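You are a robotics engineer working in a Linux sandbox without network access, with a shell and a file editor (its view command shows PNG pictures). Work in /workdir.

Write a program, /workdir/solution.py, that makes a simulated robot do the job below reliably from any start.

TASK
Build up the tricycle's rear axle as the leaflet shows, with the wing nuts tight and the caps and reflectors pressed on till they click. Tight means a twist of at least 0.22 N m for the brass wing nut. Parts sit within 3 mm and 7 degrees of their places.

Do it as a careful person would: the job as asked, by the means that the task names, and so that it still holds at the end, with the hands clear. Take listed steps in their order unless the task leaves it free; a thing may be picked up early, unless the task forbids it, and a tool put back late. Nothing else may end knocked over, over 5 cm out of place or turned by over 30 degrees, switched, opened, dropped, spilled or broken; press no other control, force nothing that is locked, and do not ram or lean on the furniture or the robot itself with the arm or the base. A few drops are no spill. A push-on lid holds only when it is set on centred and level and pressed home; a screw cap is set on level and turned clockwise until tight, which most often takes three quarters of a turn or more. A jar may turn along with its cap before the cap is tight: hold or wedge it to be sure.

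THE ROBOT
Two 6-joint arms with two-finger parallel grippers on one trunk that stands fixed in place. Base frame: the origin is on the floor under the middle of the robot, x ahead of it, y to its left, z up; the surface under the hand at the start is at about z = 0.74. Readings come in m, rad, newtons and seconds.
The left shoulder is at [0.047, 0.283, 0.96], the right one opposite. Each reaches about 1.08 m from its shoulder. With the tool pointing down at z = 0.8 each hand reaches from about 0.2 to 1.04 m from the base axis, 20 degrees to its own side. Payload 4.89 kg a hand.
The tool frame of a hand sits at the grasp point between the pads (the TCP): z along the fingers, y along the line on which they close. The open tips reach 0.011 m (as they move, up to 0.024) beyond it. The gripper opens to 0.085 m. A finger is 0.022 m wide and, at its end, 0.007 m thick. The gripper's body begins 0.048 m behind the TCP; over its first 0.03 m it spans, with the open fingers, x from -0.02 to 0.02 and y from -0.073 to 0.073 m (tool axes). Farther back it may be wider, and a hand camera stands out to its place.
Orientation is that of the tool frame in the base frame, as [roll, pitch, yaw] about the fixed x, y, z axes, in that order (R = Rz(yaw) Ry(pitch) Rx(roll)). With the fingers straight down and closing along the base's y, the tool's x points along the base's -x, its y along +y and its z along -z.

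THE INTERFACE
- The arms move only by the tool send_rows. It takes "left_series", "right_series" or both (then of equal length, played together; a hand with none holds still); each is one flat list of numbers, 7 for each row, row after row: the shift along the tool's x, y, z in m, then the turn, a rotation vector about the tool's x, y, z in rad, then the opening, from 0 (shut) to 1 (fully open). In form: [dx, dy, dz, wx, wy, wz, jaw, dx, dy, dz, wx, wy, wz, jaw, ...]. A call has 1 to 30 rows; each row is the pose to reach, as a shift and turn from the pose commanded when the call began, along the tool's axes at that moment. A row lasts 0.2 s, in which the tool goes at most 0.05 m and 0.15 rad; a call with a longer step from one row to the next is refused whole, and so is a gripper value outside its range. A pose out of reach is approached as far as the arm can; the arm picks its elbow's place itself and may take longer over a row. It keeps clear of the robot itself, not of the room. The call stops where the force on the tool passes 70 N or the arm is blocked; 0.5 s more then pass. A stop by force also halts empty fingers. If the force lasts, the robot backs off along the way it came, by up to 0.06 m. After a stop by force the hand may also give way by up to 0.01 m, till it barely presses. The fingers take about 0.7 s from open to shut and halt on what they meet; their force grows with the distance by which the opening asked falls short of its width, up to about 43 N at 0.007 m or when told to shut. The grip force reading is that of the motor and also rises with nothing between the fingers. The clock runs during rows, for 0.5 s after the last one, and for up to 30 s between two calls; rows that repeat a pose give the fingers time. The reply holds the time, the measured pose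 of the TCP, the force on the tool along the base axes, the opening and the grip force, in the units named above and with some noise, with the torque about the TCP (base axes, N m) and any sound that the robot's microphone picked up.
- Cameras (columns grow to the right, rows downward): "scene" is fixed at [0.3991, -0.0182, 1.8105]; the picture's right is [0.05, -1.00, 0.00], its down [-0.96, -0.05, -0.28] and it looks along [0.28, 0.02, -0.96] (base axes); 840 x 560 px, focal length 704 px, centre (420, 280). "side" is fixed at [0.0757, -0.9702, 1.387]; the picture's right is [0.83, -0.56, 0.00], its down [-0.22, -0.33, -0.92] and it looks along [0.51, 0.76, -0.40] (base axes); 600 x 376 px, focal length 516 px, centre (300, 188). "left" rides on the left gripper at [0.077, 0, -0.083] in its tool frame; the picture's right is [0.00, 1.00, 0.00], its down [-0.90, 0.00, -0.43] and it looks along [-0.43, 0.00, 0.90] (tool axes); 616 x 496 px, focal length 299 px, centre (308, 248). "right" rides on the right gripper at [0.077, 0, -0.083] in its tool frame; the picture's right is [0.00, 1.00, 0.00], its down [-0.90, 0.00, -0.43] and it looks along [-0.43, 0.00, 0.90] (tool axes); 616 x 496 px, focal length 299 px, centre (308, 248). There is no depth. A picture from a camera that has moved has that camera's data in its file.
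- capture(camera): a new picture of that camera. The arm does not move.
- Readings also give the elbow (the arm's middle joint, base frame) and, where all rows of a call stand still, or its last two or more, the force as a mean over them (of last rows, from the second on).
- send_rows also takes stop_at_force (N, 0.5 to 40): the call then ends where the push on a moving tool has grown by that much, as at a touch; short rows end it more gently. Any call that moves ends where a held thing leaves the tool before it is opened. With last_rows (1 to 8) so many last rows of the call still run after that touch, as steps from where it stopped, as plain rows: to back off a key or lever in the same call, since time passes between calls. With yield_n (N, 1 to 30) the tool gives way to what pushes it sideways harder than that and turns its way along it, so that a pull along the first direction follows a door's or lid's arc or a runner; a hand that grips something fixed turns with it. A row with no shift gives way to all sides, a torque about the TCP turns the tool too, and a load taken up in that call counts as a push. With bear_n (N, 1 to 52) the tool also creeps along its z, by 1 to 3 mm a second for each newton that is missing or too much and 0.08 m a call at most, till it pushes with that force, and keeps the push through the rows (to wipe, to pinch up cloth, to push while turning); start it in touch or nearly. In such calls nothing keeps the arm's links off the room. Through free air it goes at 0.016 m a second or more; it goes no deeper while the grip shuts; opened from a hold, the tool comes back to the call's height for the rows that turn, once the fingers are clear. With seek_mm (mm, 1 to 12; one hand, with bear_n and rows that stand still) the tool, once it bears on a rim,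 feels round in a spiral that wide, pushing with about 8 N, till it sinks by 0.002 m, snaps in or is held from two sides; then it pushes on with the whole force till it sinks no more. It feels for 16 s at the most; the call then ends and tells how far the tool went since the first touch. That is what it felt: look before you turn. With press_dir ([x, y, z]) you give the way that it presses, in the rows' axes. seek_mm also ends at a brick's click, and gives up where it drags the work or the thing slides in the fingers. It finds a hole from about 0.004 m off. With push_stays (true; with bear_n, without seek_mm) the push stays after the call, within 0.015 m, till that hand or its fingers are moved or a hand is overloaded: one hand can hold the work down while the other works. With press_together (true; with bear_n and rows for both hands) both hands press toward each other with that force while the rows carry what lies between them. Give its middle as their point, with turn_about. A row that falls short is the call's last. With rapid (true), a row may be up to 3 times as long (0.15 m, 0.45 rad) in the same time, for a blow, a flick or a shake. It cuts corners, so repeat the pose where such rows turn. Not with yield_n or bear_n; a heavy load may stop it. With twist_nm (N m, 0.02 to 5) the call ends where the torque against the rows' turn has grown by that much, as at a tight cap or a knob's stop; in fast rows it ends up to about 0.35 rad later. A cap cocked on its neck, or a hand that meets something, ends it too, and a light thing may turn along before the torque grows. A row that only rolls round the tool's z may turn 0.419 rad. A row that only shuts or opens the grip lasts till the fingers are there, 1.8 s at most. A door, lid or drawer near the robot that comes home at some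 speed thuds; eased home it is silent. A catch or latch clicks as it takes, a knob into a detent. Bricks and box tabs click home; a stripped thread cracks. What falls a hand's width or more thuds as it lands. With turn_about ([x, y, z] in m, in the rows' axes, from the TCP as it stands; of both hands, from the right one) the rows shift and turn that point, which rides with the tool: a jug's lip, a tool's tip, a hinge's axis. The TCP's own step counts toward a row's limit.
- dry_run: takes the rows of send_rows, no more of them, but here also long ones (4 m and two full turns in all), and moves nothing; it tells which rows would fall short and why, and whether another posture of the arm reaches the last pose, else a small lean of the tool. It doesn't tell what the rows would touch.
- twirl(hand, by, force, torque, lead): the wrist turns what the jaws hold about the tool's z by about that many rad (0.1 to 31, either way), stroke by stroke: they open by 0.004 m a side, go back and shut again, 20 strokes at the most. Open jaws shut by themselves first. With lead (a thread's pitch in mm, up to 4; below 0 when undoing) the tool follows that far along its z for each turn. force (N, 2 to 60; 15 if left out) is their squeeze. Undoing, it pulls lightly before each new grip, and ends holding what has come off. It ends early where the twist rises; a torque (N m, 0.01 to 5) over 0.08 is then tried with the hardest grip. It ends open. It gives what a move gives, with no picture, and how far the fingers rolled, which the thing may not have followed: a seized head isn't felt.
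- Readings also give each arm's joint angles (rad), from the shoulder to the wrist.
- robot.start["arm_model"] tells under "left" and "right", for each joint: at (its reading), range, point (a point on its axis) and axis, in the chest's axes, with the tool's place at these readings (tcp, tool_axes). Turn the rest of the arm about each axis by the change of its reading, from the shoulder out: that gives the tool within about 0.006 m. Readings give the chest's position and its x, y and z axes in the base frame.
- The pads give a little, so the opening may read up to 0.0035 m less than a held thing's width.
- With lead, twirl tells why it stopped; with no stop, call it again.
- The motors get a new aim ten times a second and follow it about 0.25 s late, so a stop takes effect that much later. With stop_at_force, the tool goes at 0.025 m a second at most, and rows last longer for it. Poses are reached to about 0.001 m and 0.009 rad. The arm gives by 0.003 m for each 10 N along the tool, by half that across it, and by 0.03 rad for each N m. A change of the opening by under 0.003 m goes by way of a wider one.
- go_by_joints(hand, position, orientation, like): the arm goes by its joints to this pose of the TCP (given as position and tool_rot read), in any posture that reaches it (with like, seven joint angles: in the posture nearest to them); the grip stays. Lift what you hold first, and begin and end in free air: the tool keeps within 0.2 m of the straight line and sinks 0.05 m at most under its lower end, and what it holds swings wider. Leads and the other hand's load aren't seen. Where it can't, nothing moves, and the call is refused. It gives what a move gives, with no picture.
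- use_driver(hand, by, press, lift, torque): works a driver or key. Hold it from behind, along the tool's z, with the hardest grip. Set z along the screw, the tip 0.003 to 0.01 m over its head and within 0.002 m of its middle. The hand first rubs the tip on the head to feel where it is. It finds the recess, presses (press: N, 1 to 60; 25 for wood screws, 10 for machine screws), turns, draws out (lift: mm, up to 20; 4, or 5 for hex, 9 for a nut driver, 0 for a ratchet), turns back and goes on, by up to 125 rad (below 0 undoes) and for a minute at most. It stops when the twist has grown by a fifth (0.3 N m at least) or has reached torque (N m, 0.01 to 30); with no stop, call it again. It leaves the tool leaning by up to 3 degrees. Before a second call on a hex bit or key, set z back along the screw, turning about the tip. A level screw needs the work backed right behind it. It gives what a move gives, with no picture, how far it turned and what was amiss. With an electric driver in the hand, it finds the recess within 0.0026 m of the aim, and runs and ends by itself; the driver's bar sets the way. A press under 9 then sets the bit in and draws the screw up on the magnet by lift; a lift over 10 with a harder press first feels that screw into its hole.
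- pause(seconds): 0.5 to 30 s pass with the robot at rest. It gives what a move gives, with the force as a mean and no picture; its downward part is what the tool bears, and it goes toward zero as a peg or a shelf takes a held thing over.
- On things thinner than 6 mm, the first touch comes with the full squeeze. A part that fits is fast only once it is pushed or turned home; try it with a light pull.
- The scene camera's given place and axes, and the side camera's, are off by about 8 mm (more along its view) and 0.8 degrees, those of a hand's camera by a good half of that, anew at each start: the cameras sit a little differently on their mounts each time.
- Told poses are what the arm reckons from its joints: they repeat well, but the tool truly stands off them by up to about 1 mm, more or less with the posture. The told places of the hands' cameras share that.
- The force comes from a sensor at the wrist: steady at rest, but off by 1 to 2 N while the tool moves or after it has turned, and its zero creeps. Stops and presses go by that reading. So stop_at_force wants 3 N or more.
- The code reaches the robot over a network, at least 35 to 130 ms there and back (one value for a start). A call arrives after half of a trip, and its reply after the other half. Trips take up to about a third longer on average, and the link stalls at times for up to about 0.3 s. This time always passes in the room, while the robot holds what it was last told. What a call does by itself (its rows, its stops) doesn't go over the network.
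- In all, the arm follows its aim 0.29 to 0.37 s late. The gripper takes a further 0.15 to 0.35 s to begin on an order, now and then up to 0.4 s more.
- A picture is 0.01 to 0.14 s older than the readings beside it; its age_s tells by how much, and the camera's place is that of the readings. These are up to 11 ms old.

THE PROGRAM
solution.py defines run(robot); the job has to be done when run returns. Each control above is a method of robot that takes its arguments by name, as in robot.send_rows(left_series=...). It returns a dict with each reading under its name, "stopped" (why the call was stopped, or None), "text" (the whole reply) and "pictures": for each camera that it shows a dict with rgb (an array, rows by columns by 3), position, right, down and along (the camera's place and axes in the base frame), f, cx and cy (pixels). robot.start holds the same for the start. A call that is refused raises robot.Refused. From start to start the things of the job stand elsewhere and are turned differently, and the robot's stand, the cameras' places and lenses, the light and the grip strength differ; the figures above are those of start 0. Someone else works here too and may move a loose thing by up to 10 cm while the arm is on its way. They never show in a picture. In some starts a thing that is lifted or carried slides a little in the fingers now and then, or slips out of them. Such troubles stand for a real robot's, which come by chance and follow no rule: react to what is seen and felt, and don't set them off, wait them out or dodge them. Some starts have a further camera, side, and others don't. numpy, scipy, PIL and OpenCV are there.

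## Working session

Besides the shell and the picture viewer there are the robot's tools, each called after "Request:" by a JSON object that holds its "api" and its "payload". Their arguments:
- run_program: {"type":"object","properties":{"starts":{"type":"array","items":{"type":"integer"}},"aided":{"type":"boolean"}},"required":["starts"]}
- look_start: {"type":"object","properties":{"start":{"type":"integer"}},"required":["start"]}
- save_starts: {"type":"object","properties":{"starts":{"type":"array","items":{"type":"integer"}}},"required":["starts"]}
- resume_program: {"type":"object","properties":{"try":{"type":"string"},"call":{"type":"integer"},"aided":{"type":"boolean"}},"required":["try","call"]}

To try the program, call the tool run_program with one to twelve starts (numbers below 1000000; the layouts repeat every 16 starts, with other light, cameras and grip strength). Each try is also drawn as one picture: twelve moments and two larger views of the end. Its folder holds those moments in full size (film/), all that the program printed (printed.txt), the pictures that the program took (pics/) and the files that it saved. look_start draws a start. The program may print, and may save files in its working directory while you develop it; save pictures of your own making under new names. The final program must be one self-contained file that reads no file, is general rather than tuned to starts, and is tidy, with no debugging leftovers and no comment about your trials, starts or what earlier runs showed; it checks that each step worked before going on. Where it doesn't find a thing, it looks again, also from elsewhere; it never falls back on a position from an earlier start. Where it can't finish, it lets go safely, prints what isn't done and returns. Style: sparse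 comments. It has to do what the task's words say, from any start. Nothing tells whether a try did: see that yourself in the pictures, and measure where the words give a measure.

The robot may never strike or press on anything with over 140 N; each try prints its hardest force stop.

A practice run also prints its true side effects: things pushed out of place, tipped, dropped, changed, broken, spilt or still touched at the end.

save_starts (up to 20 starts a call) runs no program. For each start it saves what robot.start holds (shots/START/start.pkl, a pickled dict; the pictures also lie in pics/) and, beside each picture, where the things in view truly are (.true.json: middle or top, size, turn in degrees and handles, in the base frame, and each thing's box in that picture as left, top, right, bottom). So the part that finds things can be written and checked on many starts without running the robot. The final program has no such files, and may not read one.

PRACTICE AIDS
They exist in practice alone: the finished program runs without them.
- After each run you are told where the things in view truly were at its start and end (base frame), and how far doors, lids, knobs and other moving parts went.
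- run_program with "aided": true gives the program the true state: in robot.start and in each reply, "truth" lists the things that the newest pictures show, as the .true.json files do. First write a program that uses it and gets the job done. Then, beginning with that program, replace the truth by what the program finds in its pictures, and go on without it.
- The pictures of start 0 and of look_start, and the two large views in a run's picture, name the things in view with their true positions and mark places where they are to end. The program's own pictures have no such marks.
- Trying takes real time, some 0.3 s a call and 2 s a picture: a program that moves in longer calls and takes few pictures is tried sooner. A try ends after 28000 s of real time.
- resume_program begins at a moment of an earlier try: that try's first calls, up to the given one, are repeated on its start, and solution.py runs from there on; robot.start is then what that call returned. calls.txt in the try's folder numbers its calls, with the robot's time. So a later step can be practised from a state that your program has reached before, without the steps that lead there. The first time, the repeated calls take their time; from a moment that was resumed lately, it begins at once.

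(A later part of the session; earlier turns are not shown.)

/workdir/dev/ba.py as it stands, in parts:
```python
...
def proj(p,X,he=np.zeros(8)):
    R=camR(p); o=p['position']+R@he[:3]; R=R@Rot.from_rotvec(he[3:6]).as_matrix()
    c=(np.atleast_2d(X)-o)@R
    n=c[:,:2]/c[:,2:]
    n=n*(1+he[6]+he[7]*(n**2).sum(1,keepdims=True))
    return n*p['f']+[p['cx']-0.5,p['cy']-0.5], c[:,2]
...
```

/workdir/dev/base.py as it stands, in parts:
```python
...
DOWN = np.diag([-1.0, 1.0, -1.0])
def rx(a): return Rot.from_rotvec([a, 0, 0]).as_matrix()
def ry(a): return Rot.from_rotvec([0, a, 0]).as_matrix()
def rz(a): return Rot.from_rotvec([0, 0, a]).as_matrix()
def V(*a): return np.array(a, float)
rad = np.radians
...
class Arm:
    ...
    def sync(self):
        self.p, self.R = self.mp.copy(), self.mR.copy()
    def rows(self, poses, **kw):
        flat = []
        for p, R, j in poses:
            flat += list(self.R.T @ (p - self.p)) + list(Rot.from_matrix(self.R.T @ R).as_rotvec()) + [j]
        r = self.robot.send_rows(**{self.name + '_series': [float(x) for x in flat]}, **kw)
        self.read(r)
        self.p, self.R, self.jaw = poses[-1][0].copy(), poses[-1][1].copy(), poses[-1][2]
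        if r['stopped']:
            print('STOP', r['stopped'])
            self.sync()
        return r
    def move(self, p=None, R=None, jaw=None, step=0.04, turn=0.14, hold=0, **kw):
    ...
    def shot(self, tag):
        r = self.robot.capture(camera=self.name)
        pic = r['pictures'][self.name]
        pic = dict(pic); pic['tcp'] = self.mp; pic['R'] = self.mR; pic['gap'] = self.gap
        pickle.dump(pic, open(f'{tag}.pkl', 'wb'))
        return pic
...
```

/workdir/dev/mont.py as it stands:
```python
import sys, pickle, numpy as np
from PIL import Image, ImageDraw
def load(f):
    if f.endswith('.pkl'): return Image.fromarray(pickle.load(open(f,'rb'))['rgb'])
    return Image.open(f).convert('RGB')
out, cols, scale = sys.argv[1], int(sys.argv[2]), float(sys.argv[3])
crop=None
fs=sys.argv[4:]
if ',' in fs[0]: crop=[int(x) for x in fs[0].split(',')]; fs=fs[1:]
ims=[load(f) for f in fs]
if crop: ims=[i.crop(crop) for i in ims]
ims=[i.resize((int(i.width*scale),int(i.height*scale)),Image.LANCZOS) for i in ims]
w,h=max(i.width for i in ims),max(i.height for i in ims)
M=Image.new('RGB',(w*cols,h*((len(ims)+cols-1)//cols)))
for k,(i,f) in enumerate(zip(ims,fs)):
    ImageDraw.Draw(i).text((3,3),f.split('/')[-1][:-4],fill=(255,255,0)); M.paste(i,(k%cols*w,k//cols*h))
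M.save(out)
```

Request:
{"api": "run_program", "payload": {"starts": [0], "aided": true}}

```text
start 0: the program ran to its end; ended at 76 s after 53 calls; force stops 0; side effects: none; picture: runs/004_start0/film.png
truly, at the start (base frame, m): axle spacer middle [0.643, 0.08, 0.757], turned 0.0 degrees; axle washer middle [0.643, 0.13, 0.763], turned 0.0 degrees; axle washer middle [0.643, 0.17, 0.763], turned 0.0 degrees; repainted wheel middle [0.85, 0.39, 0.82], turned 0.0 degrees; linch pin middle [0.7, -0.235, 0.772], turned -90.0 degrees; axle spacer middle [0.643, 0.0, 0.757], turned 0.0 degrees; axle washer middle [0.643, -0.05, 0.763], turned 0.0 degrees; axle washer middle [0.643, -0.09, 0.763], turned 0.0 degrees; repainted wheel middle [0.85, -0.31, 0.82], turned 0.0 degrees; linch pin middle [0.7, -0.335, 0.772], turned -90.0 degrees; rubber tread middle [0.66, 0.365, 0.764], turned -90.0 degrees; axle cap middle [0.643, 0.219, 0.762], turned 0.0 degrees; tail reflector middle [0.642, -0.23, 0.761], turned -90.0 degrees; brass wing nut middle [0.821, -0.148, 0.751], turned 147.0 degrees; axle cap middle [0.643, -0.14, 0.762], turned 0.0 degrees; tail reflector middle [0.642, -0.34, 0.761], turned -90.0 degrees
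truly, at the end (base frame, m): axle spacer middle [0.643, 0.08, 0.757], turned 0.0 degrees; axle washer middle [0.643, 0.13, 0.763], turned 0.0 degrees; axle washer middle [0.643, 0.17, 0.763], turned 0.0 degrees; repainted wheel middle [0.85, 0.39, 0.82], turned 0.0 degrees; linch pin middle [0.7, -0.235, 0.772], turned -90.0 degrees; axle spacer middle [0.643, 0.0, 0.757], turned 0.0 degrees; axle washer middle [0.643, -0.05, 0.763], turned 0.0 degrees; axle washer middle [0.643, -0.09, 0.763], turned 0.0 degrees; repainted wheel middle [0.85, -0.31, 0.82], turned 0.0 degrees; linch pin middle [0.7, -0.335, 0.772], turned -90.0 degrees; rubber tread middle [0.66, 0.365, 0.764], turned -90.0 degrees; axle cap middle [0.643, 0.219, 0.762], turned 0.0 degrees; tail reflector middle [0.642, -0.23, 0.761], turned -90.0 degrees; brass wing nut middle [0.821, -0.148, 0.751], turned 147.0 degrees; axle cap middle [0.643, -0.14, 0.762], turned 0.0 degrees; tail reflector middle [0.642, -0.34, 0.761], turned -90.0 degrees
] 0.0602 0.6
[ 0.7152 -0.13    0.7591]
  wait 40.2 [0.1 0.1 0. ] [0. 0. 0.] [-0.1 -0.7  0.7] [ 0.1  -0.03  0.01] 0.0602 0.1
  wait 41.3 [0.1 0.1 0. ] [0. 0. 0.] [ 0.  -0.8  0.9] [0.12 0.   0.  ] 0.0602 0.0
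back 42.2 [-0.1 -0.1  0. ] [0. 0. 0.] [ 0.3 -0.2  0. ] [ 0.03  0.03 -0.01] 0.0602 0.1
  wait 43.3 [ 0.  -0.1  0.1] [0. 0. 0.] [ 0.2 -0.4  0.2] [ 0.06  0.02 -0.01] 0.0602 0.0
  wait 44.4 [ 0.  -0.1  0.1] [0. 0. 0.] [ 0.1 -0.4 -0.1] [ 0.05  0.   -0.02] 0.0602 0.1
  wait 47.0 [ 0.1  0.  -0.7] [0.4038 2.0007 3.5922] [ 0.  -0.7  0.3] [0.09 0.   0.02] 0.0 34.7
bear 49.7 [ 0.1  0.3 -3.2] [0.4073 0.0007 3.5927] [-3.2 -1.7 11.3] [0.03 0.09 0.  ] 0.0 35.2
[ 0.7151 -0.1297  0.7638]
t: 49.7
left_position: [0.6186, 0.2314, 1.1226]
left_tool_rot: [-3.141, 0.0, 3.141]
left_contact_force: [-0.5, 0.3, 0.0]
left_mean force: [-0.58, 0.11, 0.24]
left_wrist_torque: [-0.03, -0.07, 0.01]
left_finger_gap: 0.0851
left_grasp_force: 0.1
left_joint angles: [0.096, 0.195, 0.0, 1.407, 1.602, 1.571, 0.096]
left_elbow: [0.142, 0.405, 1.377]
right_position: [0.7151, -0.1297, 0.7638]
right_tool_rot: [-3.142, 0.0, -3.138]
right_contact_force: [-3.2, -1.7, 11.3]
right_mean force: [-2.66, -1.42, 9.34]
right_wrist_torque: [0.03, 0.09, 0.0]
right_finger_gap: 0.0
right_grasp_force: 35.2
right_joint angles: [0.229, 0.796, 0.0, 1.473, 2.267, 1.571, 0.225]
right_elbow: [0.354, -0.3441, 1.257]
right joints allow a turn about the tool's z of: [2.793, -3.142]
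chest position: [-0.0004, -0.0002, 0.9602]
chest axes: [[1.0, 0.0, 0.0003], [0.0, 1.0, 0.0], [-0.0003, 0.0, 1.0]]
  wait 50.8 [ 0.1  0.3 -3.2] [0.4073 0.0007 3.5927] [-3.2 -1.4 11.3] [-0.01  0.09  0.  ] 0.0 34.4
  wait 51.9 [ 0.1  0.3 -3.2] [0.4073 0.0007 3.5927] [-3.1 -1.4 10.8] [-0.01  0.1   0.  ] 0.0 34.8
back 52.8 [-1.   0.1 -8.5] [0.4038 2.0007 3.5922] [ 0.2 -0.9 -0.1] [0.13 0.01 0.  ] 0.0 35.0
  wait 53.9 [-0.9  0.1 -8.2] [0.4038 2.0007 3.5922] [ 0.2 -0.9  0.2] [0.13 0.02 0.01] 0.0 35.0
  wait 55.0 [-0.9  0.1 -8.2] [0.4038 2.0007 3.5922] [ 0.4 -0.6  0. ] [0.08 0.05 0.01] 0.0 34.1
right hand would fall short: row 1 (row 1: joint 3 at its end (1 is at the shoulder); short by 0.176 m and 0.0 rad; no clear posture reaches the last pose from here)
[ 0.5996 -0.0994  1.0501] [0.321 0.307 0.    1.45  1.758 1.571 0.318]
[ 0.5996 -0.0993  1.0502] [ 0.321  0.307  0.     1.45   1.756  1.571 -1.253]
[ 0.5996 -0.0993  1.0501] [ 0.321  0.307  0.     1.45   1.756  1.571 -1.253]
[ 0.5996 -0.0993  1.0501] [ 0.321  0.307  0.     1.45   1.756  1.571 -1.253]
```

```bash
cd /workdir/runs/004_start0 && grep -v -e '^left' -e chest -e elbow -e joint printed.txt | cut -c1-300 | head -70; python3 /workdir/dev/mont.py /workdir/v/a.png 4 2 200,30,416,350 grip?.pkl
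```

```text
move 2.4 [ 0.   0.5 -0.3] [-4.5927 -0.0009  0.4073] [ 0.1 -0.5  0.2] [0.07 0.01 0.01] 0.0 23.1
  wait 3.5 [ 0.   0.  -0.2] [ 0.4073 -0.0003 -1.5927] [ 0.2 -0.1 -0.1] [ 0.    0.03 -0.01] 0.0 23.6
  wait 4.6 [ 0.   0.  -0.2] [ 0.4073 -0.0003 -1.5927] [-0.2 -0.4  0.1] [ 0.03 -0.03 -0.02] 0.0 22.6
  wait 5.7 [ 0.   0.  -0.2] [ 0.4073 -0.0003 -1.5927] [ 0.1 -0.3 -0.1] [ 0.05  0.01 -0.01] 0.0 23.2
  wait 6.8 [ 0.   0.  -0.2] [ 0.4073 -0.0003 -1.5927] [ 0.  -0.5  0.1] [ 0.06 -0.02 -0.01] 0.0 22.9
  wait 7.9 [ 0.   0.  -0.2] [ 0.4073 -0.0003 -1.5927] [ 0.2 -0.3  0. ] [ 0.04  0.01 -0.01] 0.0 23.6
move 9.4 [-0.3  0.1 -0.2] [ 0.4073 -0.0003 -1.5927] [0.1 0.3 0.2] [-0.03  0.01  0.01] 0.0 23.1
  wait 10.4 [-0.4  0.  -0.3] [ 0.4073 -0.0003 -1.5927] [ 0.3 -0.2  0. ] [0.01 0.06 0.01] 0.0 23.4
  wait 11.5 [-0.4  0.  -0.3] [ 0.4073 -0.0003 -1.5927] [0.1 0.  0.2] [-0.02  0.01  0.  ] 0.0 23.6
STOP stopped in row 5 (right hand): the force on the tool changed by as much as was asked; the commanded pose now lies on the row's line, as far along as the tool got
touch 13.1 [0. 0. 0.] [0. 0. 0.] [-1.  -0.2  1. ] [ 0.06 -0.08  0.03] 0.0 24.1
[ 0.7154 -0.13    0.7641]
t: 13.1
right_position: [0.7154, -0.13, 0.7641]
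right_tool_rot: [-3.142, -0.002, 3.14]
right_contact_force: [-1.0, -0.2, 1.0]
right_wrist_torque: [0.06, -0.08, 0.03]
right_finger_gap: 0.0
right_grasp_force: 24.1
stopped in row 5 (right hand): the force on the tool changed by as much as was asked; the commanded pose now lies on the row's line, as far along as the tool got
  wait 14.2 [0. 0. 0.] [-0.0032 -2.     -0.    ] [-0.4 -0.3  0.2] [ 0.06 -0.06  0.03] 0.0 22.9
  wait 15.3 [0. 0. 0.] [-0.0032 -2.     -0.    ] [-0.2 -0.7  0.3] [ 0.1  -0.02  0.03] 0.0 23.9
back 16.2 [-0.3 -0.3 -0.8] [-0.0032 -2.     -0.    ] [-0.3 -0.2 -0.9] [ 0.06 -0.07  0.  ] 0.0 23.2
  wait 17.3 [-0.3 -0.3 -0.8] [-0.0032 -2.     -0.    ] [-0.2 -0.2 -0.8] [ 0.07 -0.04  0.  ] 0.0 23.4
  wait 18.4 [-0.3 -0.3 -0.8] [-0.0032 -2.     -0.    ] [-0.3 -0.2 -0.5] [ 0.07 -0.05  0.  ] 0.0 23.2
move 19.9 [ 0.  -0.1  0.5] [ 0.4073 -0.0003 -1.5927] [ 0.1 -0.3 -0.5] [0.06 0.   0.  ] 0.0301 0.1
  wait 21.0 [ 0.  -0.2  0.5] [ 0.4073 -0.0003 -1.5927] [-0.4 -0.3 -0.5] [ 0.05 -0.07  0.  ] 0.0301 0.0
  wait 22.2 [ 0.  -0.1  0.5] [ 0.4073 -0.0003 -1.5927] [ 0.1  0.  -0.4] [ 0.01 -0.01  0.  ] 0.0301 0.1
STOP stopped in row 15 (right hand): the force on the tool changed by as much as was asked; the commanded pose now lies on the row's line, as far along as the tool got
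touch 25.8 [0. 0. 0.] [0. 0. 0.] [-0.1  0.   1.3] [-0.02  0.05  0.02] 0.0301 0.1
[ 0.7153 -0.1302  0.7636]
  wait 26.9 [0.1 0.1 0.1] [0. 0. 0.] [-0.3  0.   0.9] [-0.01 -0.02  0.02] 0.0301 0.0
  wait 28.0 [0.1 0.1 0.1] [0. 0. 0.] [0.2 0.1 0.8] [-0.04  0.06  0.02] 0.0301 0.2
back 28.9 [-0.1  0.1 -0.3] [0. 0. 0.] [0.  0.  0.1] [0.   0.01 0.  ] 0.0301 0.3
  wait 29.9 [-0.1  0.1 -0.3] [0. 0. 0.] [ 0.3 -0.1  0.1] [ 0.01  0.06 -0.01] 0.0301 0.0
  wait 31.1 [-0.1  0.1 -0.3] [0. 0. 0.] [ 0.1  0.1 -0.1] [-0.03  0.05 -0.01] 0.0301 0.0
move 32.6 [0.  0.1 0.4] [ 0.4073 -0.0003 -1.5927] [-0.1  0.3 -0.2] [-0.05  0.01  0.01] 0.0602 0.0
  wait 33.7 [0.  0.1 0.4] [ 0.4073 -0.0003 -1.5927] [ 0.2  0.5 -0.3] [-0.09  0.06  0.  ] 0.0602 0.0
  wait 34.8 [0.  0.1 0.4] [ 0.4073 -0.0003 -1.5927] [ 0.   0.5 -0.2] [-0.09  0.03  0.  ] 0.0602 0.0
STOP stopped in row 19 (right hand): the force on the tool changed by as much as was asked; the commanded pose now lies on the row's line, as far along as the tool got
touch 39.2 [0. 0. 0.] [0. 0. 0.] [-0.2 -0.6  0.9] [ 0.1  -0.03  0.01] 0.0602 0.6
[ 0.7152 -0.13    0.7591]
  wait 40.2 [0.1 0.1 0. ] [0. 0. 0.] [-0.1 -0.7  0.7] [ 0.1  -0.03  0.01] 0.0602 0.1
  wait 41.3 [0.1 0.1 0. ] [0. 0. 0.] [ 0.  -0.8  0.9] [0.12 0.   0.  ] 0.0602 0.0
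back 42.2 [-0.1 -0.1  0. ] [0. 0. 0.] [ 0.3 -0.2  0. ] [ 0.03  0.03 -0.01] 0.0602 0.1
  wait 43.3 [ 0.  -0.1  0.1] [0. 0. 0.] [ 0.2 -0.4  0.2] [ 0.06  0.02 -0.01] 0.0602 0.0
  wait 44.4 [ 0.  -0.1  0.1] [0. 0. 0.] [ 0.1 -0.4 -0.1] [ 0.05  0.   -0.02] 0.0602 0.1
  wait 47.0 [ 0.1  0.  -0.7] [0.4038 2.0007 3.5922] [ 0.  -0.7  0.3] [0.09 0.   0.02] 0.0 34.7
bear 49.7 [ 0.1  0.3 -3.2] [0.4073 0.0007 3.5927] [-3.2 -1.7 11.3] [0.03 0.09 0.  ] 0.0 35.2
[ 0.7151 -0.1297  0.7638]
t: 49.7
right_position: [0.7151, -0.1297, 0.7638]
right_tool_rot: [-3.142, 0.0, -3.138]
right_contact_force: [-3.2, -1.7, 11.3]
right_mean force: [-2.66, -1.42, 9.34]
right_wrist_torque: [0.03, 0.09, 0.0]
right_finger_gap: 0.0
right_grasp_force: 35.2
  wait 50.8 [ 0.1  0.3 -3.2] [0.4073 0.0007 3.5927] [-3.2 -1.4 11.3] [-0.01  0.09  0.  ] 0.0 34.4
  wait 51.9 [ 0.1  0.3 -3.2] [0.4073 0.0007 3.5927] [-3.1 -1.4 10.8] [-0.01  0.1   0.  ] 0.0 34.8
back 52.8 [-1.   0.1 -8.5] [0.4038 2.0007 3.5922] [ 0.2 -0.9 -0.1] [0.13 0.01 0.  ] 0.0 35.0
  wait 53.9 [-0.9  0.1 -8.2] [0.4038 2.0007 3.5922] [ 0.2 -0.9  0.2] [0.13 0.02 0.01] 0.0 35.0
  wait 55.0 [-0.9  0.1 -8.2] [0.4038 2.0007 3.5922] [ 0.4 -0.6  0. ] [0.08 0.05 0.01] 0.0 34.1
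[ 0.5996 -0.0994  1.0501] [0.321 0.307 0.    1.45  1.758 1.571 0.318]
[ 0.5996 -0.0993  1.0502] [ 0.321  0.307  0.     1.45   1.756  1.571 -1.253]
[ 0.5996 -0.0993  1.0501] [ 0.321  0.307  0.     1.45   1.756  1.571 -1.253]
[ 0.5996 -0.0993  1.0501] [ 0.321  0.307  0.     1.45   1.756  1.571 -1.253]
```

View /workdir/v/a.png

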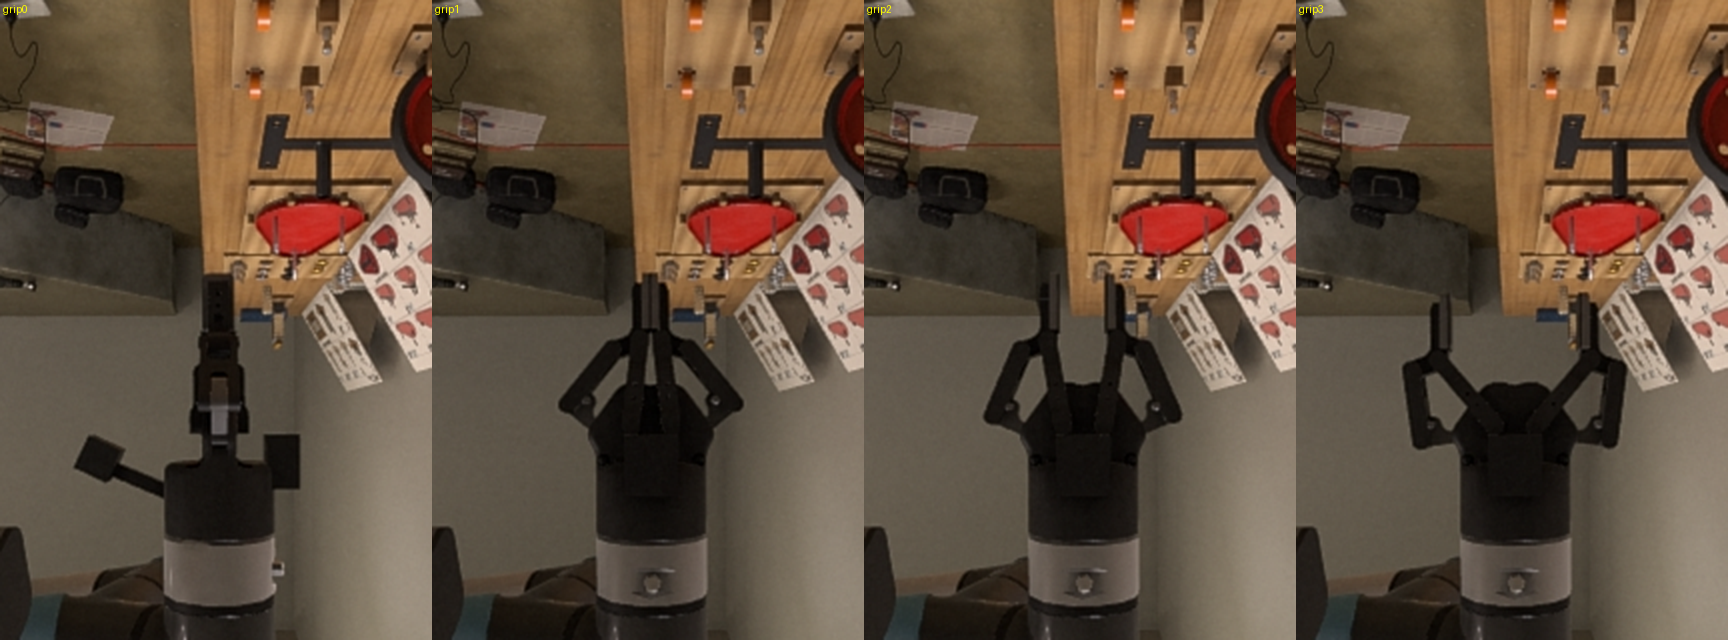

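```bash
cd /workdir
cat > dev/sk.py <<'EOF'

def tip(gap): return float(np.sqrt(0.05715 ** 2 - (gap / 2 - 0.0047) ** 2) - 0.0328)
def heard(r): return [l for l in r['text'].split('\n') if not l.startswith(('left', 'right', 'chest', 't:'))]
def go(A, p, R=None, jaw=None, **kw):
    A.sync(); kw.setdefault('hold', 1)
    return A.move(p, R, jaw, **kw)
def rep(A, tag, p=None):
    print(f"{tag:10s} t={A.last['t']}", 'pos', (A.mp - (A.O if p is None else p)) * 1e3, 'f', A.f, 'gap', A.gap, A.last[A.name + '_grasp_force'], heard(A.last))
def over(A, p, R, jaw=None, h=0.26):
    z = A.O[2] + h
    go(A, V(A.mp[0], A.mp[1], max(z, A.mp[2])), hold=0)
    go(A, V(p[0], p[1], z), R, jaw, hold=0)
def creep(A, p, R, d, steps=(0.008, 0.004, 0.002, 0)):
    for s in steps:
        go(A, p - d * s, R)
    print('   err', (A.mp - p) * 1e3, Rot.from_matrix(A.mR @ R.T).as_rotvec() * 1e3)
def grip(A, jaw):
    A.rows([(A.p, A.R, jaw)] * 2)
Z = V(0, 0, 1)
def pick(A, c, R, off, width, tag, extra=0.012):
    p = c - R @ off
    over(A, p, R, (width + extra) / 0.085)
    creep(A, p, R, -Z, (0.03, 0.003, 0))
    grip(A, 0); rep(A, 'grip', p)
    off = A.mR.T @ (c - A.mp); off[1] = 0
    A.shot(tag + '_0')
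    A.move(A.p + Z * 0.03, step=0.005); rep(A, 'lift', p)
    return off
def truth(A, name):
    r = A.robot.capture(camera='scene')
    for t in r['truth']:
        if name in t['name']: print('   TRUE', t['name'], np.array(t['centre']) - A.O, t['yaw'], t['tilt'])
def park(A, s):
    over(A, V(0.6, s * 0.45, 0), A.R, h=0.3)
def slide_on(A, s, tag, c, R, off, width, half, end, force=6):
    O = A.O
    off = pick(A, O + c, R, off, width, tag)
    d = V(0, -s, 0)
    p = O + V(-0.003, s * (0.175 + half), 0.1) - R @ off
    over(A, p - d * 0.015, R)
    creep(A, p - d * 0.002, R, d, (0.013, 0.005, 0.002, 0)); rep(A, 'pre', p)
    A.shot(tag + '_1')
    A.move(A.p + d * 0.008, step=0.001, stop_at_force=4); rep(A, 'enter', p)
    A.shot(tag + '_2')
    if not A.last['stopped']:
        A.move(A.p + d * (0.175 + half - end), step=0.004, stop_at_force=force); rep(A, 'home', p)
    print('   centre', A.mp + A.mR @ off - O)
    if tag.startswith('cap'):
        A.rows([(A.p, A.R, 0)] * 10, bear_n=30, press_dir=list(A.R.T @ d)); rep(A, 'press', p)
        print('   centre', A.mp + A.mR @ off - O)
        A.move(A.p - d * 0.004); rep(A, 'relax', p)
    A.shot(tag + '_3')
    grip(A, (width + 0.01) / 0.085)
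    go(A, A.mp - A.mR[:, 2] * 0.03, step=0.01)
    A.shot(tag + '_4')
def rim(s, lean): return rx(rad(-s * lean)) @ rz(rad(-s * 90)) @ DOWN
def setup(robot):
    H = {1: Arm(robot, 'left'), -1: Arm(robot, 'right')}
    for A in H.values(): A.O = V(0.8, 0.04, 0.74)
    return H, H[1].O
EOF
cat > dev/e4.py <<'EOF'
def run(robot):
    H, O = setup(robot)
    park(H[1], 1)
    for tag, c, off, w, half, end in [('spacer', (-.157, .04, .017), (-.003, 0, .018), .017, .012, .095), ('washer', (-.157, .09, .023), (-.002, 0, .015), .028, .001, .108),
                                       ('wheel', (.05, .35, .08), (0, 0, .075), .024, .019, .128), ('washer2', (-.157, .13, .023), (-.002, 0, .015), .028, .001, .148)]:
        for s in (-1, 1):
            print(tag, s)
            R = rim(s, 20) if tag != 'wheel' else ry(rad(-15)) @ DOWN
            slide_on(H[s], s, f'{tag}{s}', V(*c) * V(1, s, 1), R, V(*off), w, half, end)
            park(H[s], s)
        truth(H[1], tag[:5])
EOF
sed -i "s/        pic = r\['pictures'\]\[self.name\]/        last = self.last; self.read(r); self.last = last; pic = r['pictures'][self.name]/; s/print('STOP', r\['stopped'\])/pass/" dev/base.py
cat dev/base.py dev/sk.py dev/e4.py > solution.py
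```

```text
(no output)
```

Request:
{"api": "run_program", "payload": {"starts": [0], "aided": true}}

```text
start 0: the program crashed; ended at 13 s after 9 calls; force stops 0; side effects: axle parts holder is still touched; picture: runs/005_start0/film.png
truly, at the start (base frame, m): axle spacer middle [0.643, 0.08, 0.757], turned 0.0 degrees; axle washer middle [0.643, 0.13, 0.763], turned 0.0 degrees; axle washer middle [0.643, 0.17, 0.763], turned 0.0 degrees; repainted wheel middle [0.85, 0.39, 0.82], turned 0.0 degrees; linch pin middle [0.7, -0.235, 0.772], turned -90.0 degrees; axle spacer middle [0.643, 0.0, 0.757], turned 0.0 degrees; axle washer middle [0.643, -0.05, 0.763], turned 0.0 degrees; axle washer middle [0.643, -0.09, 0.763], turned 0.0 degrees; repainted wheel middle [0.85, -0.31, 0.82], turned 0.0 degrees; linch pin middle [0.7, -0.335, 0.772], turned -90.0 degrees; rubber tread middle [0.66, 0.365, 0.764], turned -90.0 degrees; axle cap middle [0.643, 0.219, 0.762], turned 0.0 degrees; tail reflector middle [0.642, -0.23, 0.761], turned -90.0 degrees; brass wing nut middle [0.821, -0.148, 0.751], turned 147.0 degrees; axle cap middle [0.643, -0.14, 0.762], turned 0.0 degrees; tail reflector middle [0.642, -0.34, 0.761], turned -90.0 degrees
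truly, at the end (base frame, m): axle spacer middle [0.643, 0.08, 0.757], turned 0.0 degrees; axle washer middle [0.643, 0.13, 0.763], turned 0.0 degrees; axle washer middle [0.643, 0.17, 0.763], turned 0.0 degrees; repainted wheel middle [0.85, 0.39, 0.82], turned 0.0 degrees; linch pin middle [0.7, -0.235, 0.772], turned -90.0 degrees; axle spacer middle [0.643, 0.0, 0.757], turned 0.0 degrees; axle washer middle [0.643, -0.05, 0.763], turned 0.0 degrees; axle washer middle [0.643, -0.09, 0.763], turned 0.0 degrees; repainted wheel middle [0.85, -0.31, 0.82], turned 0.0 degrees; linch pin middle [0.7, -0.335, 0.772], turned -90.0 degrees; rubber tread middle [0.66, 0.365, 0.764], turned -90.0 degrees; axle cap middle [0.643, 0.219, 0.762], turned 0.0 degrees; tail reflector middle [0.642, -0.23, 0.761], turned -90.0 degrees; brass wing nut middle [0.821, -0.148, 0.751], turned 147.0 degrees; axle cap middle [0.643, -0.14, 0.762], turned 0.0 degrees; tail reflector middle [0.642, -0.34, 0.761], turned -90.0 degrees
spacer -1
   err [0.3    0.0754 2.4116] [-0.0659 -0.3828 -0.343 ]
grip       t=13.3 pos [ 0.4    -0.1246  2.9116] f [1.  1.2 6.6] gap 0.0221 42.4 []
Traceback (most recent call last):
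  File "solution.py", line 161, in run
    slide_on(H[s], s, f'{tag}{s}', V(*c) * V(1, s, 1), R, V(*off), w, half, end)
    ~~~~~~~~^^^^^^^^^^^^^^^^^^^^^^^^^^^^^^^^^^^^^^^^^^^^^^^^^^^^^^^^^^^^^^^^^^^^
  File "solution.py", line 129, in slide_on
    off = pick(A, O + c, R, off, width, tag)
  File "solution.py", line 118, in pick
    A.shot(tag + '_0')
    ~~~~~~^^^^^^^^^^^^
  File "solution.py", line 55, in shot
    last = self.last; self.read(r); self.last = last; pic = r['pictures'][self.name]
                      ~~~~~~~~~^^^
  File "solution.py", line 22, in read
    self.mp = np.array(r[n + '_position'])
                       ~^^^^^^^^^^^^^^^^^
KeyError: 'right_position'
```

```bash
cd /workdir/runs/005_start0; cut -c1-150 printed.txt | grep -v -e ^lift | head -90
```

```text
spacer -1
   err [0.3    0.0754 2.4116] [-0.0659 -0.3828 -0.343 ]
grip       t=13.3 pos [ 0.4    -0.1246  2.9116] f [1.  1.2 6.6] gap 0.0221 42.4 []
Traceback (most recent call last):
  File "solution.py", line 161, in run
    slide_on(H[s], s, f'{tag}{s}', V(*c) * V(1, s, 1), R, V(*off), w, half, end)
    ~~~~~~~~^^^^^^^^^^^^^^^^^^^^^^^^^^^^^^^^^^^^^^^^^^^^^^^^^^^^^^^^^^^^^^^^^^^^
  File "solution.py", line 129, in slide_on
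    off = pick(A, O + c, R, off, width, tag)
  File "solution.py", line 118, in pick
    A.shot(tag + '_0')
    ~~~~~~^^^^^^^^^^^^
  File "solution.py", line 55, in shot
    last = self.last; self.read(r); self.last = last; pic = r['pictures'][self.name]
                      ~~~~~~~~~^^^
  File "solution.py", line 22, in read
    self.mp = np.array(r[n + '_position'])
                       ~^^^^^^^^^^^^^^^^^
KeyError: 'right_position'
```

```bash
cd /workdir && cat > dev/ov.py <<'EOF'
import sys; sys.path.insert(0,'/workdir/dev')
from ba import *
import itertools
he=np.load('/workdir/dev/he6.npy')
P={f.split('/')[-1][:-4]:pickle.load(open(f,'rb')) for f in sorted(glob.glob('/workdir/runs/003_start0/*.pkl'))}
O=V(.8003,.0399,.7405)
def box(lo,hi):
    C=[V(*c) for c in itertools.product(*zip(lo,hi))]
    return [np.array([a,b])/1e3 for a,b in itertools.combinations(C,2) if (a!=b).sum()==1]
def circ(c,ax,r):
    t=np.linspace(0,2*np.pi,40)[:,None]; e=np.eye(3); return [(V(*c)+r*(np.cos(t)*e[(ax+1)%3]+np.sin(t)*e[(ax+2)%3]))/1e3]
def tile(k,c,lines,size=0.022,S=400):
    p=P[k]; uv,d=proj(p,O+V(*c)/1e3,he); sc=S/2/(size/d[0]*p['f']); M=np.array([[sc,0,S/2-sc*uv[0,0]],[0,sc,S/2-sc*uv[0,1]]])
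    im=cv2.warpAffine(p['rgb'],M,(S,S),flags=cv2.INTER_CUBIC); im=(255*(im/255.)**0.7).astype(np.uint8)
    for l in lines:
        q=proj(p,O+l,he)[0]@M[:,:2].T+M[:,2]
        cv2.polylines(im,[np.round(q*16).astype(np.int32)],False,(0,255,255),1,cv2.LINE_AA,4)
    return im
def show(T,cols,f='/workdir/v/a.png'):
    T=T+[T[0]*0]*(-len(T)%cols)
    cv2.imwrite(f,np.vstack([np.hstack(T[i:i+cols]) for i in range(0,len(T),cols)])[...,::-1])
if __name__=='__main__':
    sp=box((-168,-48,8),(-146,-32,12))+circ((-157,-52,16.5),1,8.5)+circ((-157,-52,16.5),1,6)
    wa=box((-165,-95.5,8),(-149,-84.5,15))+circ((-157,-91,22),1,14)+circ((-157,-91,22),1,6)
    cap=box((-172,-188,8),(-142,-172,13))+circ((-157,-171,21),1,13)+circ((-157,-171,21),1,5.5)
    rf=box((-167,-276,8),(-149,-264,14))+circ((-152.5,-270,20.5),0,12.5)+circ((-152.5,-270,20.5),0,3.5)
    pin=box((-108,-283,8),(-92,-267,28))+circ((-100,-275,52),2,4.5)+circ((-100,-275,34),2,4.5)
    show([tile('rack_a',(-157,-40,15),sp),tile('rack_c',(-157,-40,15),sp),tile('rack_a',(-157,-90,18),wa),tile('rack_c',(-157,-90,18),wa),
      tile('rack_a',(-157,-180,18),cap),tile('rack_d',(-157,-180,18),cap),tile('pins_b',(-157,-270,18),rf),tile('pins_c',(-157,-270,18),rf),
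      tile('pins_a',(-100,-275,30),pin,0.03),tile('rack_a',(-100,-275,30),pin,0.03)]+
      [tile(k,(-58,-48,103),circ((-66,-48,102),0,3)+circ((-58,-48,102),0,6)+circ((-53,-48,102),0,6),0.015) for k in ('axle_b','body_a')],4)
EOF
python3 dev/ov.py
```

```text
(no output)
```

View /workdir/v/a.png

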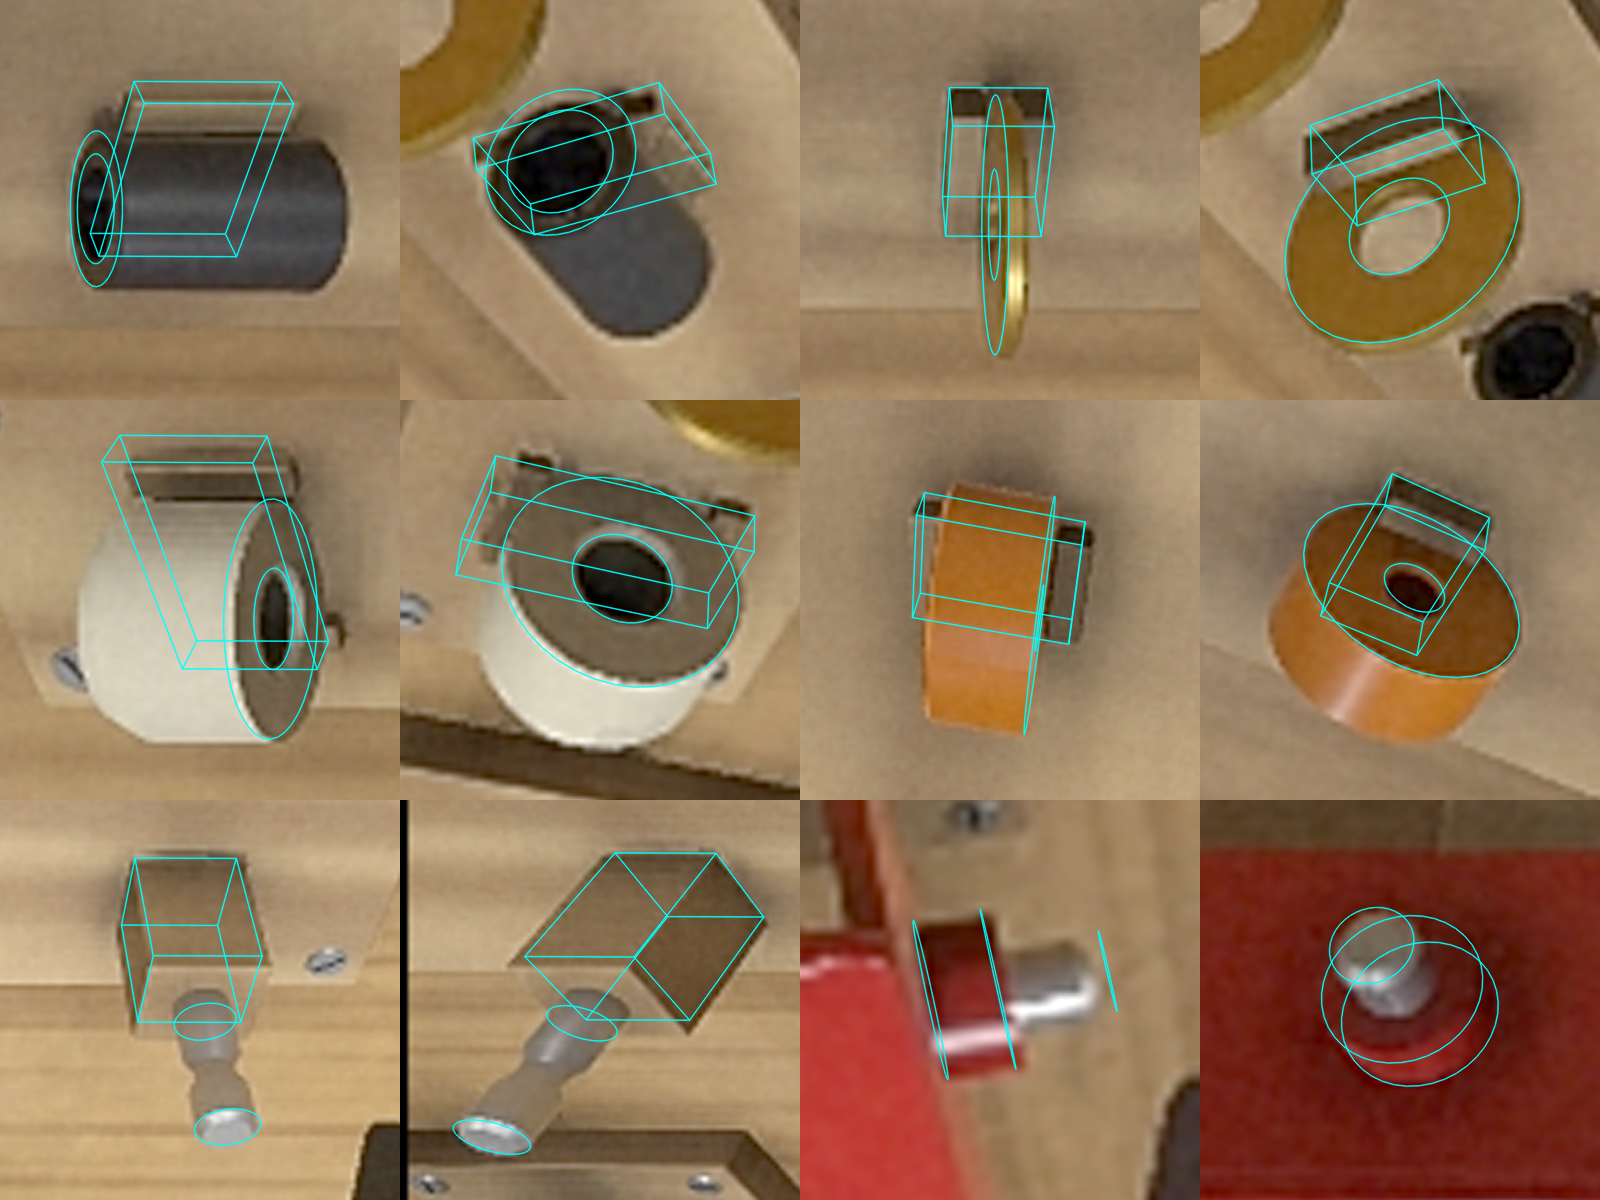

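```bash
cd /workdir
sed -i "s/last = self.last; self.read(r); self.last = last; //" dev/base.py
cat > dev/e4.py <<'EOF'
def run(robot):
    H, O = setup(robot)
    park(H[1], 1)
    for tag, c, off, w, half, end in [('spacer', (-.157, .04, .0172), (-.002, 0, .021), .017, .012, .095), ('washer', (-.157, .09, .0225), (-.002, 0, .019), .028, .001, .108),
                                       ('wheel', (.05, .35, .08), (0, 0, .075), .024, .019, .128), ('washer2', (-.157, .13, .0225), (-.002, 0, .019), .028, .001, .148)]:
        for s in (-1, 1):
            print(tag, s)
            R = rim(s, 0 if tag == 'spacer' else 15) if tag != 'wheel' else ry(rad(-15)) @ DOWN
            slide_on(H[s], s, f'{tag}{s}', V(*c) * V(1, s, 1), R, V(*off), w, half, end)
            park(H[s], s)
        truth(H[1], tag[:5])
EOF
cat dev/base.py dev/sk.py dev/e4.py > solution.py
```

```text
(no output)
```

Request:
{"api": "run_program", "payload": {"starts": [0], "aided": true}}

```text
start 0: the program ran to its end; ended at 271 s after 197 calls; force stops 0; side effects: none; picture: runs/006_start0/film.png
truly, at the start (base frame, m): axle spacer middle [0.643, 0.08, 0.757], turned 0.0 degrees; axle washer middle [0.643, 0.13, 0.763], turned 0.0 degrees; axle washer middle [0.643, 0.17, 0.763], turned 0.0 degrees; repainted wheel middle [0.85, 0.39, 0.82], turned 0.0 degrees; linch pin middle [0.7, -0.235, 0.772], turned -90.0 degrees; axle spacer middle [0.643, 0.0, 0.757], turned 0.0 degrees; axle washer middle [0.643, -0.05, 0.763], turned 0.0 degrees; axle washer middle [0.643, -0.09, 0.763], turned 0.0 degrees; repainted wheel middle [0.85, -0.31, 0.82], turned 0.0 degrees; linch pin middle [0.7, -0.335, 0.772], turned -90.0 degrees; rubber tread middle [0.66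, 0.365, 0.764], turned -90.0 degrees; axle cap middle [0.643, 0.219, 0.762], turned 0.0 degrees; tail reflector middle [0.642, -0.23, 0.761], turned -90.0 degrees; brass wing nut middle [0.821, -0.148, 0.751], turned 147.0 degrees; axle cap middle [0.643, -0.14, 0.762], turned 0.0 degrees; tail reflector middle [0.642, -0.34, 0.761], turned -90.0 degrees
truly, at the end (base frame, m): axle spacer middle [0.643, 0.08, 0.758], turned 180.0 degrees; axle washer middle [0.797, 0.142, 0.84], turned 0.0 degrees; axle washer middle [0.797, 0.182, 0.84], turned 0.0 degrees; repainted wheel middle [0.797, 0.162, 0.839], turned 0.0 degrees; linch pin middle [0.7, -0.235, 0.772], turned -90.0 degrees; axle spacer middle [0.797, -0.057, 0.84], turned 0.0 degrees; axle washer middle [0.797, -0.071, 0.84], turned 0.0 degrees; axle washer middle [0.797, -0.111, 0.84], turned 0.0 degrees; repainted wheel middle [0.797, -0.091, 0.84], turned 0.0 degrees; linch pin middle [0.7, -0.335, 0.772], turned -90.0 degrees; rubber tread middle [0.66, 0.365, 0.764], turned -90.0 degrees; axle cap middle [0.643, 0.219, 0.762], turned 0.0 degrees; tail reflector middle [0.642, -0.23, 0.761], turned -90.0 degrees; brass wing nut middle [0.821, -0.148, 0.751], turned 147.0 degrees; axle cap middle [0.643, -0.14, 0.762], turned 0.0 degrees; tail reflector middle [0.642, -0.34, 0.761], turned -90.0 degrees
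.2527] f [-0.1 -0.8 -2.8] gap 0.0221 43.2 ["stopped in row 17 (right hand): the force on the tool changed by as much as was asked; the commanded pose now lies on the row's line, as far along as the tool got"]
   centre [-0.0027 -0.1307  0.1003]
wheel 1
   err [ 0.0114  0.1    -0.4444] [-1.5447  1.7943  6.1818]
grip       t=181.8 pos [ 0.1114  0.1    -0.3444] f [ 2.2 -4.4 -0.5] gap 0.0221 42.9 []
lift       t=184.0 pos [ 0.2114 -0.2    29.2556] f [ 1.6 -4.7 -3.8] gap 0.0221 43.0 []
   err [-0.2434  0.1    -0.0848] [ 4.4452  3.7914 -2.4124]
pre        t=191.4 pos [-0.2434  2.1    -0.0848] f [ 2.  -4.3 -3. ] gap 0.0221 42.5 []
enter      t=194.0 pos [ 0.1566 -6.2     0.3152] f [ 0.   0.1 -3. ] gap 0.0221 42.9 []
home       t=198.2 pos [  0.0566 -71.9     -0.0848] f [-0.1  0.5 -3.4] gap 0.0221 42.9 []
   centre [-0.0032  0.1225  0.0998]
   TRUE repainted wheel [-0.003  0.123  0.099] 0.0 90
   TRUE repainted wheel [-0.003 -0.131  0.1  ] 0.0 90
washer2 -1
   err [ 0.5    -0.7506 -0.235 ] [ 3.2055 -3.4643  1.8609]
grip       t=215.3 pos [ 0.5    -0.7506 -0.335 ] f [3.1 1.6 0.5] gap 0.0272 43.1 []
lift       t=217.5 pos [ 0.4    -0.7506 29.465 ] f [ 2.9  1.9 -0.6] gap 0.0272 43.1 []
   err [ 0.4    -0.5552  0.2775] [-5.8042  3.4648  3.7161]
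pre        t=225.9 pos [ 0.4    -2.5552  0.2775] f [3.2 0.7 0. ] gap 0.0272 42.9 []
enter      t=228.5 pos [0.2    5.7448 0.1775] f [ 0.  -0.4 -0.2] gap 0.0272 42.6 []
home       t=230.8 pos [-0.2    25.4448 -0.2225] f [ 0.3 -1.   0.2] gap 0.0272 42.7 ["stopped in row 7 (right hand): the force on the tool changed by as much as was asked; the commanded pose now lies on the row's line, as far along as the tool got"]
   centre [-0.0033 -0.1507  0.0997]
washer2 1
   err [ 0.6    -0.6494 -0.135 ] [ 1.7994 -0.5724  0.3565]
grip       t=248.5 pos [ 0.6    -0.6494 -0.235 ] f [-1.5  4.4  0.5] gap 0.0272 42.9 []
lift       t=250.7 pos [-0.1    -0.9494 30.265 ] f [-1.6  4.5  0.2] gap 0.0272 42.7 []
   err [0.5    0.7686 0.2115] [3.7993 0.5731 0.0514]
pre        t=259.1 pos [0.5    2.7686 0.2115] f [-1.6  4.7 -0.3] gap 0.0272 42.9 []
enter      t=261.7 pos [ 0.4    -5.8314 -0.1885] f [ 0.4 -0.3 -0.3] gap 0.0272 43.1 []
home       t=263.9 pos [  0.2    -32.8314  -0.1885] f [-1.   1.1  0.4] gap 0.0272 43.2 []
   centre [-0.0027  0.1432  0.0998]
   TRUE axle washer [-0.003  0.102  0.1  ] 0.0 90
   TRUE axle washer [-0.003  0.142  0.1  ] 0.0 90
   TRUE axle washer [-0.003 -0.111  0.1  ] 0.0 90
   TRUE axle washer [-0.003 -0.151  0.1  ] 0.0 90
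```

```bash
cd /workdir/runs/006_start0; cut -c1-130 printed.txt | grep -v -e ^lift -e ^pre | head -56
```

```text
spacer -1
   err [0.3 0.  0. ] [ 2.0032 -3.5909  1.7927]
grip       t=13.3 pos [ 0.3  0.  -0.1] f [3.4 0.9 0.1] gap 0.0163 42.7 []
   err [0.     0.1581 0.2973] [-4.9995  4.5932 -0.2152]
enter      t=26.7 pos [-0.3     6.7581  0.0973] f [ 0.9  0.3 -0.5] gap 0.0163 42.6 []
home       t=32.0 pos [-0.2    89.8581 -0.3027] f [ 0.  -0.9  0.2] gap 0.0163 43.1 ["stopped in row 23 (right hand): the force on 
   centre [-0.0032 -0.0974  0.0997]
spacer 1
   err [-0.1 -0.4 -0.2] [-1.981   5.5994 -6.8019]
grip       t=49.2 pos [-0.1 -0.4 -0.3] f [-2.9  4.2  1.1] gap 0.0163 43.3 []
   err [ 0.1    -0.3579  0.2978] [-2.9994 -5.593   0.2121]
enter      t=62.2 pos [ 0.5    -3.5579  0.3978] f [0.6 0.6 0.8] gap 0.0 32.1 ["stopped in row 9 (left hand): the force on the tool
   centre [-0.0024  0.1834  0.1004]
   TRUE axle spacer [-0.157  0.04   0.018] 180.0 90
   TRUE axle spacer [-0.003 -0.097  0.1  ] 0.0 90
washer -1
   err [0.     0.8494 0.465 ] [-1.7955  6.3706  0.4969]
grip       t=79.3 pos [0.     0.8494 0.365 ] f [-0.1 -0.5  0.7] gap 0.0272 42.7 []
   err [-0.2     0.0326 -0.1888] [ 0.2037 -3.47    0.8661]
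enter      t=92.5 pos [-0.4     6.0326  0.1112] f [ 0.2 -0.2  0.1] gap 0.0272 42.2 []
home       t=96.7 pos [-0.3    65.6326 -0.0888] f [ 0.5 -1.7 -0.5] gap 0.0272 42.7 ["stopped in row 17 (right hand): the force on 
   centre [-0.0032 -0.1104  0.0999]
washer 1
   err [ 1.     -1.1494 -0.835 ] [3.7977 1.5434 1.7944]
grip       t=114.9 pos [ 0.7    -1.1494  0.165 ] f [-0.4 -2.  -0.1] gap 0.0272 43.0 []
   err [ 0.5     0.1329 -0.2793] [1.7938 1.5452 6.7928]
enter      t=128.1 pos [ 0.5    -5.8671 -0.3793] f [ 0.  -0.1  0. ] gap 0.0272 43.1 []
home       t=132.3 pos [  0.5    -73.9671  -0.3793] f [-1.1  0.3 -0.4] gap 0.0272 43.2 []
   centre [-0.0024  0.102   0.0996]
   TRUE axle washer [-0.003  0.102  0.1  ] 0.0 90
   TRUE axle washer [-0.157  0.13   0.023] 0.0 90
   TRUE axle washer [-0.003 -0.111  0.1  ] 0.0 90
   TRUE axle washer [-0.157 -0.13   0.023] 0.0 90
wheel -1
   err [-0.0886 -0.4     0.1556] [-3.4678  1.8056 -4.5194]
grip       t=148.8 pos [-0.0886 -0.5     0.0556] f [-2.3 -1.2 -0.3] gap 0.0221 42.6 []
   err [-0.4996  0.4    -0.2473] [ 3.471  -2.1978  2.5263]
enter      t=161.0 pos [-0.0996  6.3     0.6527] f [-0.5 -0.1 -3.2] gap 0.0221 42.6 []
home       t=165.2 pos [ 0.1004 63.5     0.2527] f [-0.1 -0.8 -2.8] gap 0.0221 43.2 ["stopped in row 17 (right hand): the force on
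   centre [-0.0027 -0.1307  0.1003]
wheel 1
   err [ 0.0114  0.1    -0.4444] [-1.5447  1.7943  6.1818]
grip       t=181.8 pos [ 0.1114  0.1    -0.3444] f [ 2.2 -4.4 -0.5] gap 0.0221 42.9 []
   err [-0.2434  0.1    -0.0848] [ 4.4452  3.7914 -2.4124]
enter      t=194.0 pos [ 0.1566 -6.2     0.3152] f [ 0.   0.1 -3. ] gap 0.0221 42.9 []
home       t=198.2 pos [  0.0566 -71.9     -0.0848] f [-0.1  0.5 -3.4] gap 0.0221 42.9 []
   centre [-0.0032  0.1225  0.0998]
   TRUE repainted wheel [-0.003  0.123  0.099] 0.0 90
   TRUE repainted wheel [-0.003 -0.131  0.1  ] 0.0 90
washer2 -1
   err [ 0.5    -0.7506 -0.235 ] [ 3.2055 -3.4643  1.8609]
grip       t=215.3 pos [ 0.5    -0.7506 -0.335 ] f [3.1 1.6 0.5] gap 0.0272 43.1 []
   err [ 0.4    -0.5552  0.2775] [-5.8042  3.4648  3.7161]
enter      t=228.5 pos [0.2    5.7448 0.1775] f [ 0.  -0.4 -0.2] gap 0.0272 42.6 []
home       t=230.8 pos [-0.2    25.4448 -0.2225] f [ 0.3 -1.   0.2] gap 0.0272 42.7 ["stopped in row 7 (right hand): the force on 
   centre [-0.0033 -0.1507  0.0997]
```

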